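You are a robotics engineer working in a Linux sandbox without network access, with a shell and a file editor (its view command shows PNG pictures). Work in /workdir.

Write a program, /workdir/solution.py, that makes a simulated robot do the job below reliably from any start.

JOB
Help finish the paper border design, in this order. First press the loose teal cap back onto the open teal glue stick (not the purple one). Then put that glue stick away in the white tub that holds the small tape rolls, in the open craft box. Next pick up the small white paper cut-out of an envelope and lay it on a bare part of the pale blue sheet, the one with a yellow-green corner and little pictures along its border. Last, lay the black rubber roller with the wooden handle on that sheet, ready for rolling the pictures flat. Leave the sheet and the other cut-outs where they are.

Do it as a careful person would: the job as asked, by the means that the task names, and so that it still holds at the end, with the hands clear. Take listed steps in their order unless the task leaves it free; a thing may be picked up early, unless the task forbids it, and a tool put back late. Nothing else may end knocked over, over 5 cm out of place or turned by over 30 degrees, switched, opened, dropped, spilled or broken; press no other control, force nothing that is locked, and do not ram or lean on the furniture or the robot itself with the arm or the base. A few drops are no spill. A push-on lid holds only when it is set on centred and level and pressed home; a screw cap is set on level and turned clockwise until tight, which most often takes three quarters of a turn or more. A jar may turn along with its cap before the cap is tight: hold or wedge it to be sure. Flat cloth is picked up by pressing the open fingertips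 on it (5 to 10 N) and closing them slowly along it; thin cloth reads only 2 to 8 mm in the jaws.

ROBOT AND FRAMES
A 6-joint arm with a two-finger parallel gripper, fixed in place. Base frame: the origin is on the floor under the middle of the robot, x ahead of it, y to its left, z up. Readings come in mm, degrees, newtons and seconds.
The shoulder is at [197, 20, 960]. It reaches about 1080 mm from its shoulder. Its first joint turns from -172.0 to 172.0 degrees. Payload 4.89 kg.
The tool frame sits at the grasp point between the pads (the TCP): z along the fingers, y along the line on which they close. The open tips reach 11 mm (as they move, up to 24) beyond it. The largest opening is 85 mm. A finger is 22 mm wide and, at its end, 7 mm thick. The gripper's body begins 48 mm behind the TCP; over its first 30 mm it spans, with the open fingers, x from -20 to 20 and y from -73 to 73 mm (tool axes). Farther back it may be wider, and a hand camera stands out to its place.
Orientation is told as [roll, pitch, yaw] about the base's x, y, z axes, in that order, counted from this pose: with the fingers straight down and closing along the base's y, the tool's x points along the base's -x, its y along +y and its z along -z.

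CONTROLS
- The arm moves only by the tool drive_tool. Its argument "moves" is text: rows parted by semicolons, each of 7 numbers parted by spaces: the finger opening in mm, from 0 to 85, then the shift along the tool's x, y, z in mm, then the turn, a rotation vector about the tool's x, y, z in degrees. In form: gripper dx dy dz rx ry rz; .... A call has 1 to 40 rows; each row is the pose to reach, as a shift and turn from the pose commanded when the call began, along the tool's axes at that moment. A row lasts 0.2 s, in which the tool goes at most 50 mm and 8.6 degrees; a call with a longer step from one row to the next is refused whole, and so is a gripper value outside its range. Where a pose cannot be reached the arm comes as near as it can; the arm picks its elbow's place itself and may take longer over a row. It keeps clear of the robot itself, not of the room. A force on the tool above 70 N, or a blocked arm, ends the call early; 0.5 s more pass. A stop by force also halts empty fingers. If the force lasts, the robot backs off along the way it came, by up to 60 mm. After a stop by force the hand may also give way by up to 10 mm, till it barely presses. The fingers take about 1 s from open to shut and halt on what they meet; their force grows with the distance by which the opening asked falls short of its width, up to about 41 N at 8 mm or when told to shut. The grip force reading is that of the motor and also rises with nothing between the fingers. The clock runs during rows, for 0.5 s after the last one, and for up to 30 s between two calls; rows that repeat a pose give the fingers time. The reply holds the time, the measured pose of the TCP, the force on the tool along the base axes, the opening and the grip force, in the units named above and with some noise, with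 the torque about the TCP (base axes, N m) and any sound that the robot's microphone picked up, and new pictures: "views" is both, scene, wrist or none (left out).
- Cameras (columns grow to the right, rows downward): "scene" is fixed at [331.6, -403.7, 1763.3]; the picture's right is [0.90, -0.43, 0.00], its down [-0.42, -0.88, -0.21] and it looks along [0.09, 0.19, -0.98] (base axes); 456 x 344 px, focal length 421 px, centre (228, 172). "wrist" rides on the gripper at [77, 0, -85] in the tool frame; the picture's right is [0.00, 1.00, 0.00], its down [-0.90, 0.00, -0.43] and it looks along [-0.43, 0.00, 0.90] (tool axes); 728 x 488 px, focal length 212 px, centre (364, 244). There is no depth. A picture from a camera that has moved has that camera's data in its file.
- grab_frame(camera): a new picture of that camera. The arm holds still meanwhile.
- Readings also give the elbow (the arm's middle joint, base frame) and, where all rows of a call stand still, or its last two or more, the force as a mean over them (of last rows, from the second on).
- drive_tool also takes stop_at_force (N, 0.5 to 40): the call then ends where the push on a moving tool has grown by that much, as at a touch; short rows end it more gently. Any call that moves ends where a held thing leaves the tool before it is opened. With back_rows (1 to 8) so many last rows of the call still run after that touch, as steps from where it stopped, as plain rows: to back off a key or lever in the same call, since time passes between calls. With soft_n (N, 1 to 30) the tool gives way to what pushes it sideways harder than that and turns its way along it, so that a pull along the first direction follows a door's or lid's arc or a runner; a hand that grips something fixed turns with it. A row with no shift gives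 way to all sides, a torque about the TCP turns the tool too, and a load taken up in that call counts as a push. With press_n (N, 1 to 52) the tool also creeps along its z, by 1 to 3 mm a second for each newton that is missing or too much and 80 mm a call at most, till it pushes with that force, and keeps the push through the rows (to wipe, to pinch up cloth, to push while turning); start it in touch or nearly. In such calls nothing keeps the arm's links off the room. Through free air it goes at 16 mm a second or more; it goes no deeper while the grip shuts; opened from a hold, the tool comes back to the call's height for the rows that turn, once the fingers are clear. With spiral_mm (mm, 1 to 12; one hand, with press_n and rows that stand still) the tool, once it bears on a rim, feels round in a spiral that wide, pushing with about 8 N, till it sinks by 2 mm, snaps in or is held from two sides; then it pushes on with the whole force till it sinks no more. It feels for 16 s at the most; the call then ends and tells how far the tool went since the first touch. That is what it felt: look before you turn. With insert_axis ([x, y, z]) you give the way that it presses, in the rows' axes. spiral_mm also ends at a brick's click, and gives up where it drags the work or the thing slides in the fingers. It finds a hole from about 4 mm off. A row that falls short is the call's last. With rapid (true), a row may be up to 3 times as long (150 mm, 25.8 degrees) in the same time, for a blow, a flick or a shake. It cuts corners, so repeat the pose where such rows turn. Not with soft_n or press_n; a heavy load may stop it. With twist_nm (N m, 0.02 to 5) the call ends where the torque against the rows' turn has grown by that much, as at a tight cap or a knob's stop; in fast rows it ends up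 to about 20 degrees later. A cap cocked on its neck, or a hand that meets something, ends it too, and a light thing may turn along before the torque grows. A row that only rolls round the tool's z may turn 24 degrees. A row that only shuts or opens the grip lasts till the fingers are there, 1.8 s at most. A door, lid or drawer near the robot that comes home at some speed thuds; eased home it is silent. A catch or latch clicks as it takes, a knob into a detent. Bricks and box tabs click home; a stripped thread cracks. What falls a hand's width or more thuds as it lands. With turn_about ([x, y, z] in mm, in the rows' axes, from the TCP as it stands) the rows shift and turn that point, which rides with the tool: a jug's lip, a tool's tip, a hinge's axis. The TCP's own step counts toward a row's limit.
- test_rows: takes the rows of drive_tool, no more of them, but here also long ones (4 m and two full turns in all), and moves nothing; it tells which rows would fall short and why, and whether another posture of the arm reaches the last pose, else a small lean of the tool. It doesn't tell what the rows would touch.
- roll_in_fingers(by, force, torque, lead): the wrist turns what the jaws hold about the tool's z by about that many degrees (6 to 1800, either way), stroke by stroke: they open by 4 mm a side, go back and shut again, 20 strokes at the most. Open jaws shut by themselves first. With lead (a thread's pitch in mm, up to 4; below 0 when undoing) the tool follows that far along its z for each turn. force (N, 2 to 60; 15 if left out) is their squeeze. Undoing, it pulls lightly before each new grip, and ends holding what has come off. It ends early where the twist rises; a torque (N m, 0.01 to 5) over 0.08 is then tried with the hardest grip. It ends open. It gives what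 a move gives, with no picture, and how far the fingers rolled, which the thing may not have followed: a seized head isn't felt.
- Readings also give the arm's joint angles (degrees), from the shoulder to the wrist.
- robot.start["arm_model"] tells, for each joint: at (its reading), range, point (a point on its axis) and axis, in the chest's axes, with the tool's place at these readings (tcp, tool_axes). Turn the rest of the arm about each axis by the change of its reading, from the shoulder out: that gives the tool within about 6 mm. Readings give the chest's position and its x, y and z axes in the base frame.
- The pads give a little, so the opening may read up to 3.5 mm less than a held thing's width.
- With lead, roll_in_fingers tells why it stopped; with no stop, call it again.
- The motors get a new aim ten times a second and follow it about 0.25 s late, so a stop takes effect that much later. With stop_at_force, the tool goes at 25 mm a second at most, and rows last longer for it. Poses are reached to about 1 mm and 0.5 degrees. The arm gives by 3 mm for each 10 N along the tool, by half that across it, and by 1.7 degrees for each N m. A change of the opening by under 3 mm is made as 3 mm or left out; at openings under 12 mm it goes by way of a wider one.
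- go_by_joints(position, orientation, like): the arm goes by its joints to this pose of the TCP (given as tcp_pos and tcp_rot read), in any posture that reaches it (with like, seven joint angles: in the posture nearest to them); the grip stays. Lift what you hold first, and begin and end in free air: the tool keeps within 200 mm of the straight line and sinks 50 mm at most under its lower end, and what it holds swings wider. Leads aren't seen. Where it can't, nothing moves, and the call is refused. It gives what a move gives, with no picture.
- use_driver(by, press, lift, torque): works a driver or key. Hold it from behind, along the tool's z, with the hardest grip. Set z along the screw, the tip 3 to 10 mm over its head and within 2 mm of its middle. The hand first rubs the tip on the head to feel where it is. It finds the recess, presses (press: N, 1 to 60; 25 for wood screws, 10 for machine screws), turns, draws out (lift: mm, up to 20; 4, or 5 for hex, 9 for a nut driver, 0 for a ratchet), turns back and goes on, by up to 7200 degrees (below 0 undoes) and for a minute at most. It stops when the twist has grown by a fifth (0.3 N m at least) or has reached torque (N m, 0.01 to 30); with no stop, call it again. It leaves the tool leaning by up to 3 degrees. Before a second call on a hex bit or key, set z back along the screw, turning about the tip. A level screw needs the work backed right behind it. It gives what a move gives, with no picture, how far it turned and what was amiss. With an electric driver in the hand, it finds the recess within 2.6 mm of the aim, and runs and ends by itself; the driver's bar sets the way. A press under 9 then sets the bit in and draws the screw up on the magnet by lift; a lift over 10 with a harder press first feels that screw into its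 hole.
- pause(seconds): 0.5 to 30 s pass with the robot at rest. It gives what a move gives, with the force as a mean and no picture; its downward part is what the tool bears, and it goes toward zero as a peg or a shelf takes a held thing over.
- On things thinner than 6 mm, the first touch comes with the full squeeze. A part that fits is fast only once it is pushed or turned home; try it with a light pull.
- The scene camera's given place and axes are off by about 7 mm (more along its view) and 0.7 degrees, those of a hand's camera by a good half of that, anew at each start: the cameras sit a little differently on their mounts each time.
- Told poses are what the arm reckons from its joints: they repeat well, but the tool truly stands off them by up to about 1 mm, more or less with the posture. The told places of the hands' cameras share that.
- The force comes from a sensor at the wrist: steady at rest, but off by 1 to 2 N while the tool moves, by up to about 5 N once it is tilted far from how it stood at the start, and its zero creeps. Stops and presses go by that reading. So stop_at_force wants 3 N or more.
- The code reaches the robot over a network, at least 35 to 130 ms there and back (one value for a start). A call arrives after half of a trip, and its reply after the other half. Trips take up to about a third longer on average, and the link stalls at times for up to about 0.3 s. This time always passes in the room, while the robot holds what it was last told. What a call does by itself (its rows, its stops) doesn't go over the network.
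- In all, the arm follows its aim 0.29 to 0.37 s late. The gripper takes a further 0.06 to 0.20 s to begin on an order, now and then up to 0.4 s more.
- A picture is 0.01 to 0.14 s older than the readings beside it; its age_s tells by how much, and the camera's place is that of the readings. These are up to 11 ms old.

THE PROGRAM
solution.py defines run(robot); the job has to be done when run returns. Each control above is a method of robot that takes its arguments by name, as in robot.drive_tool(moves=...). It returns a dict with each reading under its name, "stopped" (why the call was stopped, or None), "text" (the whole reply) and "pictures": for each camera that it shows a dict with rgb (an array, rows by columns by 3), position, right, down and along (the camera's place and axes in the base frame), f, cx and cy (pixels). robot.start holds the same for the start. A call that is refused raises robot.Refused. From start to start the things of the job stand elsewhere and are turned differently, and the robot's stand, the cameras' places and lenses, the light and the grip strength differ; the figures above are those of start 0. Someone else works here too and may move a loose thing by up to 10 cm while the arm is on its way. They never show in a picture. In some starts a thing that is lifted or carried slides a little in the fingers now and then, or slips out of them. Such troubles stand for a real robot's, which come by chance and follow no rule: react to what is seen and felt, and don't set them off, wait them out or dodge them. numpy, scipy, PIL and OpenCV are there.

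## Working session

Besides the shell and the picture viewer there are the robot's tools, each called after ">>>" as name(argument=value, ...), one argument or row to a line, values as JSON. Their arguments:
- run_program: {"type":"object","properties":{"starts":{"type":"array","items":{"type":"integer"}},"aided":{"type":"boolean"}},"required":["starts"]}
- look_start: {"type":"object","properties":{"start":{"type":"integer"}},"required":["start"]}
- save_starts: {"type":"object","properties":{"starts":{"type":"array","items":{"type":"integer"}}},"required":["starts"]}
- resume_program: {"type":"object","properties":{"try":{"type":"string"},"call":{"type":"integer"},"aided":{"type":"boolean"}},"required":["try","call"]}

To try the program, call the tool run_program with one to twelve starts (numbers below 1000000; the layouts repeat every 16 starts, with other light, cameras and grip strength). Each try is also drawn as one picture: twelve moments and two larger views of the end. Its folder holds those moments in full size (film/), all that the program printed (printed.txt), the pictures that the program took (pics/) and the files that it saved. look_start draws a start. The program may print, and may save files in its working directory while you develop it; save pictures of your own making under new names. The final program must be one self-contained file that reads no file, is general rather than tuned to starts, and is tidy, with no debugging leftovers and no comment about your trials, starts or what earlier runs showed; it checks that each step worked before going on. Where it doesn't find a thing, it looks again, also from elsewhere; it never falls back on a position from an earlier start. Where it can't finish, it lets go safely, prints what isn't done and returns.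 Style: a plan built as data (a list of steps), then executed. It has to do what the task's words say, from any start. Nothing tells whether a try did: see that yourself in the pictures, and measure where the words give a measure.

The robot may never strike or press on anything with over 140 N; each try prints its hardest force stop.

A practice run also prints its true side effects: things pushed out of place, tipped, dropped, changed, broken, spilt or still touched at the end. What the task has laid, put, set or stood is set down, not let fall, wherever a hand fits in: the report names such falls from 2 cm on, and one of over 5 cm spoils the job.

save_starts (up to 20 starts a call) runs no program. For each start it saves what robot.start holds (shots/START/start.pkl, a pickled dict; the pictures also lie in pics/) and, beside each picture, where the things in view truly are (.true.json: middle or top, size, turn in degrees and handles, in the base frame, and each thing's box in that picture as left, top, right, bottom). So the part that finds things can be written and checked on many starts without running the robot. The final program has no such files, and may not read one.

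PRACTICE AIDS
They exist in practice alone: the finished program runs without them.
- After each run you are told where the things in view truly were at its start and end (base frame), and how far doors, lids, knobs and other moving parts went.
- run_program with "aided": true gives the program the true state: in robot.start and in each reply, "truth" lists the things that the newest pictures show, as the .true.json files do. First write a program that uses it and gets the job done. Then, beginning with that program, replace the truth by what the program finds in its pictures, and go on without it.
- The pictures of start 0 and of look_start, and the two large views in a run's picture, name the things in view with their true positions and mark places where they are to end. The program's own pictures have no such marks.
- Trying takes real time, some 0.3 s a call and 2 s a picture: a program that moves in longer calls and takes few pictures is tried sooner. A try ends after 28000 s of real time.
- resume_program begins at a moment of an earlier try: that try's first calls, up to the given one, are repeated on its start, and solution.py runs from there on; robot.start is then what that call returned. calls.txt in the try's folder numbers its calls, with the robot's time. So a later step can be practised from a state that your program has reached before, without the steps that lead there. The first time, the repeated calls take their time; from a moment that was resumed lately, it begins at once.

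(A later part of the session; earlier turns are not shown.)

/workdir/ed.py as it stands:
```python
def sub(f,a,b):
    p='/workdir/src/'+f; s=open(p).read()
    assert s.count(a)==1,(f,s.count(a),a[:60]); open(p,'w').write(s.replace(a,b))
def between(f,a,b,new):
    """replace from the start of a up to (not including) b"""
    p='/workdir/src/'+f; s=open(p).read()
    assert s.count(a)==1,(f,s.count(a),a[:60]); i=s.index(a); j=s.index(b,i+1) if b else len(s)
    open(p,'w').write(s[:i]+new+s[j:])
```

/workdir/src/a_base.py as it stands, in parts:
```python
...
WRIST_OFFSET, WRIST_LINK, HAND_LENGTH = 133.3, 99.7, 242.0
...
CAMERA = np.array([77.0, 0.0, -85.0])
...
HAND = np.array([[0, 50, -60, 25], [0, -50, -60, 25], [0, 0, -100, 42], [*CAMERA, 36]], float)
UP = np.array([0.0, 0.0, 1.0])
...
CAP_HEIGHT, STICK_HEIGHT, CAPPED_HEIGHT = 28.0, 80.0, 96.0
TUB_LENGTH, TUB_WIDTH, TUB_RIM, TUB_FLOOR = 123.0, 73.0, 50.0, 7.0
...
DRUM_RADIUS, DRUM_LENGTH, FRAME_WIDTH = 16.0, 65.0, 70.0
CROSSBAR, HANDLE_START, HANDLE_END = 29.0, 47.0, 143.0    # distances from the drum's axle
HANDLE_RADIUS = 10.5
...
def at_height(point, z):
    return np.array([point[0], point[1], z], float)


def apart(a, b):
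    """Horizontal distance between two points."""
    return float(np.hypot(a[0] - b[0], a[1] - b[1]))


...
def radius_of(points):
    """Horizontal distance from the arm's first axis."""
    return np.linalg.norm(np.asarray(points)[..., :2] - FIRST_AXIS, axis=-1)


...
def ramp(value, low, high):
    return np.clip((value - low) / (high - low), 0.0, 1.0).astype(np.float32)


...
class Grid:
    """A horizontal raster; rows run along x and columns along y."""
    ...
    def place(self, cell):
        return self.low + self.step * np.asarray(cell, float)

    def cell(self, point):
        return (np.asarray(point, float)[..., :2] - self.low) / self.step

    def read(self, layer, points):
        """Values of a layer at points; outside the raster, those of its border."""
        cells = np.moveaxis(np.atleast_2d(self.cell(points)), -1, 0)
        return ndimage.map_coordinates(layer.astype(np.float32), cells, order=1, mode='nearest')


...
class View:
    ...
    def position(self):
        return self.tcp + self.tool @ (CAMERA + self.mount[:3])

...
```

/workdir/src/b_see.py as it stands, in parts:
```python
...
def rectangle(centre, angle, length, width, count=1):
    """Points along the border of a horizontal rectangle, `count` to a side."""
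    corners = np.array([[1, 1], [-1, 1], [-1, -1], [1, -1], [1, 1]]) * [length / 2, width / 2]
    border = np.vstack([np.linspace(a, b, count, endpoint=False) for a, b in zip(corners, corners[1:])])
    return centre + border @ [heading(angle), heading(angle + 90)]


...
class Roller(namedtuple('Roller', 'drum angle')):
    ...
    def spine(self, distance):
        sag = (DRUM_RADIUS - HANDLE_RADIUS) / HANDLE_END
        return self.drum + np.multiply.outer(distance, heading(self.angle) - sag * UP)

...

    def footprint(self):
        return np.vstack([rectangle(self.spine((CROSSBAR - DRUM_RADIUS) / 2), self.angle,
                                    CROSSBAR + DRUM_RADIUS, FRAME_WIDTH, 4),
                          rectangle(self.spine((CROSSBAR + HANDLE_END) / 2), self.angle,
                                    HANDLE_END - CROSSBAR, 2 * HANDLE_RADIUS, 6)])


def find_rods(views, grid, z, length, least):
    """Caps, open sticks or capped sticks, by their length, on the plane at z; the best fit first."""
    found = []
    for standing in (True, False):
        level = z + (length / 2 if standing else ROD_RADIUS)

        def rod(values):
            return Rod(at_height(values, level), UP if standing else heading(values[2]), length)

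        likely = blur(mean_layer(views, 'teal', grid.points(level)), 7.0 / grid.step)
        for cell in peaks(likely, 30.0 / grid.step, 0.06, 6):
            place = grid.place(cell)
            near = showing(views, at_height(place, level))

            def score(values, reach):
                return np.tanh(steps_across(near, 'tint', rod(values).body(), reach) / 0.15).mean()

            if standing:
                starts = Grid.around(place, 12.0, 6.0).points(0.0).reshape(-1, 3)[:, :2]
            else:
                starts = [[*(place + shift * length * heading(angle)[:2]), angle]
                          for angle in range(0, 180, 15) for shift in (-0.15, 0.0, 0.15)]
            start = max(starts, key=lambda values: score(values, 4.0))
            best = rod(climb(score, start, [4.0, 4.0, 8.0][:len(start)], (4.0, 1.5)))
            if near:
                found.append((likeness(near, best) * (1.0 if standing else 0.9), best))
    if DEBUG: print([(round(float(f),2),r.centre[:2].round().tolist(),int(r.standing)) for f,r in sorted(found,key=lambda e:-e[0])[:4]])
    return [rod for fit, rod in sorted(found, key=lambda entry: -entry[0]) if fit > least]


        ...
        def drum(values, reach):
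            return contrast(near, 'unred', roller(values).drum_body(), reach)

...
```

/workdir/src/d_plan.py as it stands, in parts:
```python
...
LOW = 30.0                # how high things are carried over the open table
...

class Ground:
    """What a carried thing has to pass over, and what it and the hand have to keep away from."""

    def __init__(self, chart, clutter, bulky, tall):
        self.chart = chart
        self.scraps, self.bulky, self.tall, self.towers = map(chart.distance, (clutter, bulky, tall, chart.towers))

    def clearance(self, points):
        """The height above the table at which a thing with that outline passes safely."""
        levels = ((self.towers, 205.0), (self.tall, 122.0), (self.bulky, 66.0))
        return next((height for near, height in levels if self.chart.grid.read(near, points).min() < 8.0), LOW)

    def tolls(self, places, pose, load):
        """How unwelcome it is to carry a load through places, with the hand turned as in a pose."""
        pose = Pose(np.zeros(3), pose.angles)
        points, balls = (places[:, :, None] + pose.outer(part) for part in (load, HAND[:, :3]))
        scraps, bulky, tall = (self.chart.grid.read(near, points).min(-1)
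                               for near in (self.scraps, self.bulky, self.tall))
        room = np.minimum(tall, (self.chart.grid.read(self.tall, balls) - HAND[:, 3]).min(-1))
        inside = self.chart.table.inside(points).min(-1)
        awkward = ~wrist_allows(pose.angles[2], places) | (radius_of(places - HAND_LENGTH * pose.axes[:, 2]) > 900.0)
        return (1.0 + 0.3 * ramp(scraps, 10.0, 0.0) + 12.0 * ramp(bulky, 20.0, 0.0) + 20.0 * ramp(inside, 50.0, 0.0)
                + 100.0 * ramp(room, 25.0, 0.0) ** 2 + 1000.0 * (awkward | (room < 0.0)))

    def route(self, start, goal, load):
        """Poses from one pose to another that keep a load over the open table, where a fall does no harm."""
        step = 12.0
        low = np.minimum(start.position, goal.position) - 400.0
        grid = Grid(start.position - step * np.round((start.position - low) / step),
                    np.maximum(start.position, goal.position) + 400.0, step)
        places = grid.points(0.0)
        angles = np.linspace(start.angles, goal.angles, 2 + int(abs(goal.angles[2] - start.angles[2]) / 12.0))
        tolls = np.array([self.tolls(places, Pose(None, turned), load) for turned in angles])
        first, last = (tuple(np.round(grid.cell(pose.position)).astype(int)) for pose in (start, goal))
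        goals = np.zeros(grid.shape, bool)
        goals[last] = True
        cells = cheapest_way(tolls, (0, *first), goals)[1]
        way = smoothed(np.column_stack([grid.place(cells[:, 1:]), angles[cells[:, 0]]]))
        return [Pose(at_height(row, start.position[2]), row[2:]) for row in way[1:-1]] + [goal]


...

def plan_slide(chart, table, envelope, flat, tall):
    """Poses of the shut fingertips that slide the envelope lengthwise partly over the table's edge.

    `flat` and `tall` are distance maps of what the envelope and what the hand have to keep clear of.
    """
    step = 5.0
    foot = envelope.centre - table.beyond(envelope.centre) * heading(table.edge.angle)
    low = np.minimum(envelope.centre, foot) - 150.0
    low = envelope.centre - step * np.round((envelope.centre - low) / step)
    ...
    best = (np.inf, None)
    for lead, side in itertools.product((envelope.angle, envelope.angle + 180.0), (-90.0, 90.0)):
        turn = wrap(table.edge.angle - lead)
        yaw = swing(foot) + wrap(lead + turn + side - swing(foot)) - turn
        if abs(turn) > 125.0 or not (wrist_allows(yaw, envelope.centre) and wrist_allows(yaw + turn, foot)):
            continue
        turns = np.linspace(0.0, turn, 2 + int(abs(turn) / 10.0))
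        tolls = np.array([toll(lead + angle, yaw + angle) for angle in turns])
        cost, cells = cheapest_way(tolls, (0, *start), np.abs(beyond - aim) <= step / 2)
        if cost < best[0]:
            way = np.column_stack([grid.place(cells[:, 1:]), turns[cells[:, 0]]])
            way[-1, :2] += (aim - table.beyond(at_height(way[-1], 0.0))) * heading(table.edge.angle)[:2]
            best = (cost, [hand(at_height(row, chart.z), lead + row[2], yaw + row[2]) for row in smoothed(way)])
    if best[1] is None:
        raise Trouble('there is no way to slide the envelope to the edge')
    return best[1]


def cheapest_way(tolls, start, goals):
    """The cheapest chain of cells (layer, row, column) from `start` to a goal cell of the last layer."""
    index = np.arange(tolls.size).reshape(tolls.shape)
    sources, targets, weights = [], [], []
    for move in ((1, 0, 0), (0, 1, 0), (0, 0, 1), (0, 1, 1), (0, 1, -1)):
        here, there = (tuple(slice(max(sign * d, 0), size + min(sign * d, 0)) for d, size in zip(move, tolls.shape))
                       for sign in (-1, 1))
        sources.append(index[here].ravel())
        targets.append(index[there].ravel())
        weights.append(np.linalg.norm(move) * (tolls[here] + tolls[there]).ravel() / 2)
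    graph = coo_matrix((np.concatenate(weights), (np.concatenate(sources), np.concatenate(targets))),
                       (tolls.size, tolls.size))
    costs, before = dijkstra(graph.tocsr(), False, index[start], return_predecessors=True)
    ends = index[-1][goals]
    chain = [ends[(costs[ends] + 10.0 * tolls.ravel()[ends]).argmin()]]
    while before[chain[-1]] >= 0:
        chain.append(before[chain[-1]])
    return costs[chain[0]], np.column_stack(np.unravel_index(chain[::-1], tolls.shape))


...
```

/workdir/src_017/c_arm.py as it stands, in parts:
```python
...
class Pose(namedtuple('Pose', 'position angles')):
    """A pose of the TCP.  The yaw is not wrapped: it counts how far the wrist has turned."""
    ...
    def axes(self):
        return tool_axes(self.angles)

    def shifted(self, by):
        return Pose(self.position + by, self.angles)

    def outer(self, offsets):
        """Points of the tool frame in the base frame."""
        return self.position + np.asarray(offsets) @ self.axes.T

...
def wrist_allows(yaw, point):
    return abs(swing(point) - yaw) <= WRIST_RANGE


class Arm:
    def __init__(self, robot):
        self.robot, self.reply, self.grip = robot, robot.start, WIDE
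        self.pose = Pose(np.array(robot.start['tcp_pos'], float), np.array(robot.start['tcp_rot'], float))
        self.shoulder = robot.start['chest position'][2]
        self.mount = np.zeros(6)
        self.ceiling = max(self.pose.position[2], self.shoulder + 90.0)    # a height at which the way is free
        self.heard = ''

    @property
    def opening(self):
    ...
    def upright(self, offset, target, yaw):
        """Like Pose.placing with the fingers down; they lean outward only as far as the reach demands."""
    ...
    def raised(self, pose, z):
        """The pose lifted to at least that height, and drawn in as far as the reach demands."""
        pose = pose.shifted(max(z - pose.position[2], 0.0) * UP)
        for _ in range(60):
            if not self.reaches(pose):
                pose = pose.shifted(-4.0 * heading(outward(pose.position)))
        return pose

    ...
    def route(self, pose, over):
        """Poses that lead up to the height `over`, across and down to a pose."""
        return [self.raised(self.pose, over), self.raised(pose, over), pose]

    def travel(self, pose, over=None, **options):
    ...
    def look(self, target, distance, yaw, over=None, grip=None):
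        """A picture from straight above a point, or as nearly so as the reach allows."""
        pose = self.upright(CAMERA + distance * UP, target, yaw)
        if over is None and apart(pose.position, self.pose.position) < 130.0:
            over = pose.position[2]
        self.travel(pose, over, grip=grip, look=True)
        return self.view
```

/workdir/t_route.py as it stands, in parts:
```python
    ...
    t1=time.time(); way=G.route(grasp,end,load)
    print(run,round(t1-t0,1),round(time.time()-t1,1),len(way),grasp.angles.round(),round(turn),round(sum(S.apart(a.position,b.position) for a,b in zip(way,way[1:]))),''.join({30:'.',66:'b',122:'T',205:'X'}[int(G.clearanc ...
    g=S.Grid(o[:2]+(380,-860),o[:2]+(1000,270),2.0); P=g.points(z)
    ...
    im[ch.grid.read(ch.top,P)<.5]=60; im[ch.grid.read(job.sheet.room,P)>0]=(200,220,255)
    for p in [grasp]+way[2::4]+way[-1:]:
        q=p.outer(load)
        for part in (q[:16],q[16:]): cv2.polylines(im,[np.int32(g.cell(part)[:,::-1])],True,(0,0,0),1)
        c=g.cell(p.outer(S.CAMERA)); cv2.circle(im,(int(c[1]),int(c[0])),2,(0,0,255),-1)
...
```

View /workdir/v/a.png

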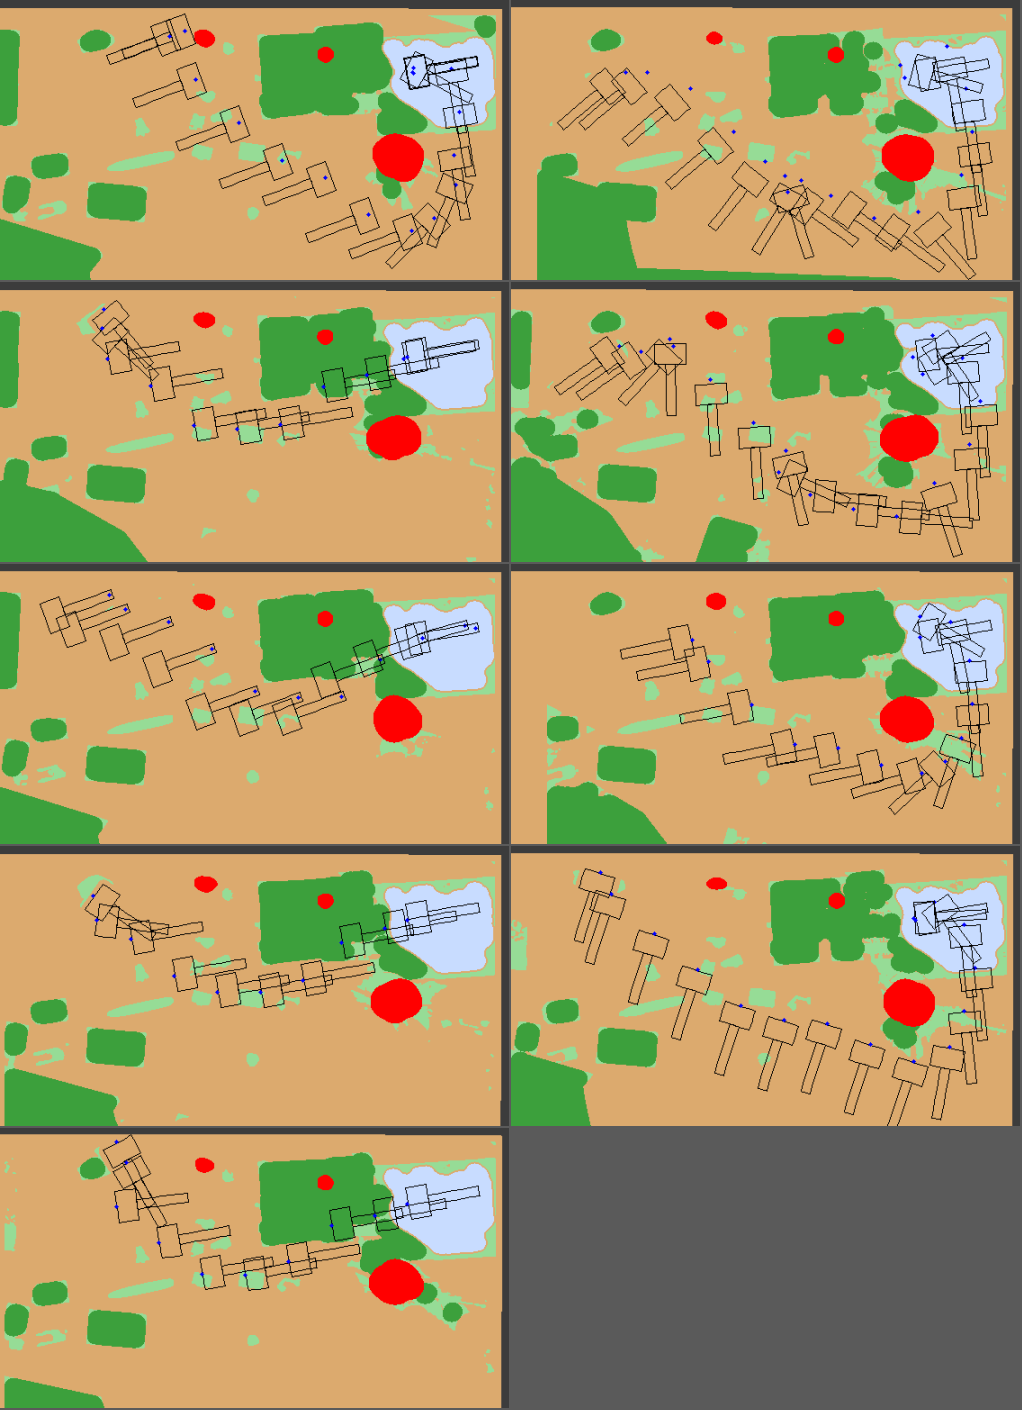

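```bash
cd /workdir; python3 - <<'E'
from ed import *
between('d_plan.py','class Ground:','def plan_slide(','''class Ground:
    """What a carried thing has to pass over, and what it and the hand have to keep away from."""

    def __init__(self, chart, clutter, bulky, tall):
        self.chart, self.read = chart, chart.grid.read
        self.scraps, self.bulky, self.tall, self.towers = map(chart.distance, (clutter, bulky, tall, chart.towers))

    def room(self, places, angles, load):
        """The least gap from the load and the hand to what is as high as they are, when carried low over places."""
        turned = Pose(np.zeros(3), angles)
        points, balls = turned.outer(load), turned.outer(HAND[:, :3])
        gaps = [self.read(self.tall, places[..., None, :] + points).min(-1)]
        for ball, radius in zip(balls, HAND[:, 3]):
            over_sticks = ball[2] - radius - points[:, 2].min() + LOW > CAPPED_HEIGHT + TUB_FLOOR
            gaps.append(self.read(self.towers if over_sticks else self.tall, places + ball) - radius)
        return np.min(gaps, 0)

    def tolls(self, places, angles, load):
        turned = Pose(np.zeros(3), angles)
        points = places[..., None, :] + turned.outer(load)
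        scraps, bulky = (self.read(near, points).min(-1) for near in (self.scraps, self.bulky))
        inside, room = self.chart.table.inside(points).min(-1), self.room(places, angles, load)
        awkward = ~wrist_allows(angles[2], places) | (radius_of(places - HAND_LENGTH * turned.axes[:, 2]) > 900.0)
        return (1.0 + 0.3 * ramp(scraps, 10.0, 0.0) + 15.0 * ramp(bulky, 20.0, 0.0) + 20.0 * ramp(inside, 50.0, 0.0) ** 2
                + 100.0 * ramp(room, 25.0, 0.0) ** 2 + 1000.0 * (awkward | (room < 0.0) | (inside < -30.0)))

    def route(self, start, goal, load):
        """Poses from one pose to another that keep a load low and over the open table, where a fall does no harm."""
        step, turn = 12.0, goal.angles[2] - start.angles[2]
        margin = 100.0 + 0.5 * apart(start.position, goal.position)
        low = np.minimum(start.position, goal.position) - margin
        grid = Grid(start.position - step * np.round((start.position - low) / step),
                    np.maximum(start.position, goal.position) + margin, step)
        turns = np.arange(min(round(turn / 10.0), 0) - 9, max(round(turn / 10.0), 0) + 10) * 10.0
        tolls = np.array([self.tolls(grid.points(0.0), start.angles + angle * UP, load) for angle in turns])
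        first, last = ((np.abs(turns - angle).argmin(), *np.round(grid.cell(pose.position)).astype(int))
                       for pose, angle in ((start, 0.0), (goal, turn)))
        goals = np.zeros(tolls.shape, bool)
        goals[last] = True
        cells = cheapest_way(tolls, first, goals)[1]
        rows = smoothed(np.column_stack([grid.place(cells[:, 1:]), turns[cells[:, 0]]]), 3)[1:-1]
        way = [start] + [Pose(at_height(row, 0.0), start.angles + row[2] * UP) for row in rows] + [goal]
        return self.at_carrying_height(way, load)

    def at_carrying_height(self, way, load):
        """The poses set so that the load clears what lies under it; beside tall things it does not sink."""
        outlines = [pose.outer(load) for pose in way]
        bottoms = np.array([points[:, 2].min() for points in outlines]) - self.chart.z
        heights = [TUB_RIM + 16.0 if self.read(self.bulky, points).min() < 8.0 else LOW for points in outlines]
        crowded = np.array([self.room(pose.position[None], pose.angles, load)[0] < 8.0 for pose in way])
        heights = ndimage.maximum_filter1d(np.maximum(heights, crowded * bottoms[0]), 3)
        return [pose.shifted(by * UP) for pose, by in zip(way, heights - bottoms)]


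def smoothed(way, stride):
    """Some rows of a chain of rows, after rounding its corners; both ends stay."""
    way = ndimage.uniform_filter1d(np.pad(way, ((2, 2), (0, 0)), 'edge'), 5, axis=0, mode='nearest')
    return np.vstack([way[:-1:stride], way[-1:]])


''')
sub('d_plan.py','for row in smoothed(way)])','for row in smoothed(way, 2)])')
sub('d_plan.py','''        cost, cells = cheapest_way(tolls, (0, *start), np.abs(beyond - aim) <= step / 2)
''','''        goals = np.zeros(tolls.shape, bool)
        goals[-1] = np.abs(beyond - aim) <= step / 2
        cost, cells = cheapest_way(tolls, (0, *start), goals)
''')
sub('d_plan.py','to a goal cell of the last layer."""','to one of the goal cells."""')
sub('d_plan.py','''    for move in ((1, 0, 0), (0, 1, 0), (0, 0, 1), (0, 1, 1), (0, 1, -1)):''','''    for move in (move for move in itertools.product((-1, 0, 1), repeat=3) if move > (0, 0, 0)):''')
sub('d_plan.py','ends = index[-1][goals]','ends = index[goals]')
sub('d_plan.py','index = np.arange(tolls.size).reshape(tolls.shape)','index = np.arange(tolls.size, dtype=np.int32).reshape(tolls.shape)')
between('b_see.py','    def footprint(self):','def find_rods','''    def footprint(self):
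        """Points round the frame and the handle, on the surface that the roller lies on."""
        def part(start, end, width, count):
            middle = at_height(self.spine((start + end) / 2), self.drum[2] - DRUM_RADIUS)
            return rectangle(middle, self.angle, end - start, width, count)

        return np.vstack([part(-DRUM_RADIUS, CROSSBAR, FRAME_WIDTH, 3), part(CROSSBAR, HANDLE_END, 2 * HANDLE_RADIUS, 4)])


''')
sub('c_arm.py','''        self.heard = ''

''','''        self.crowded = lambda pose: False    # whether the hand, under that height, would be near something high
        self.heard = ''

''')
sub('c_arm.py','''        return [self.raised(self.pose, over), self.raised(pose, over), pose]
''','''        way = [self.raised(self.pose, over), self.raised(pose, over), pose]
        if over < self.ceiling and any(map(self.crowded, self.between(way[:2], 25.0, 15.0))):
            return self.route(pose, self.ceiling)
        return way
''')
sub('c_arm.py','''        pose = self.upright(CAMERA + distance * UP, target, yaw)
''','''        pose = self.upright(CAMERA + distance * UP, target, yaw)
        if self.crowded(pose):
            pose = self.raised(pose, self.ceiling)
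''')
E
python3 - <<'E'
s=open('/workdir/t_route.py').read()
s=s.replace("''.join({30:'.',66:'b',122:'T',205:'X'}[int(G.clearance(p.outer(load)))] for p in way)","''.join('.' if p.outer(load)[:,2].min()<z+40 else 'b' for p in way)").replace('q[:16],q[16:]','q[:12],q[12:]').replace('way[2::4]','way[2::3]')
open('/workdir/t_route.py','w').write(s)
E
python3 t_route.py
```

```text
017_start1 6.5 2.4 32 [  0.  -0. -69.] 169 1205 ................................ -14 True
017_start2 5.9 2.9 34 [ -1. -18. -50.] 150 1283 .................................. 24 False
017_start3 5.5 1.6 33 [-0. -0. 39.] 61 1229 ................................. 19 True
017_start4 5.3 3.0 35 [  0.  -5. -55.] 175 1270 ................................... 24 True
017_start5 5.2 1.7 35 [  0.  -0. -70.] -10 1310 ................................... 24 True
017_start6 5.1 1.9 30 [  0.  -0. -78.] 178 1113 .............................. 23 True
017_start7 5.6 1.5 32 [-0.  0. 56.] 44 1214 ................................ 27 True
017_start8 5.0 2.1 34 [ -0.  -0. -17.] 117 1302 .................................. 26 True
016_start0 5.1 1.4 35 [-0. -0. 28.] 72 1265 ........................bbbbb...... 26 True
```

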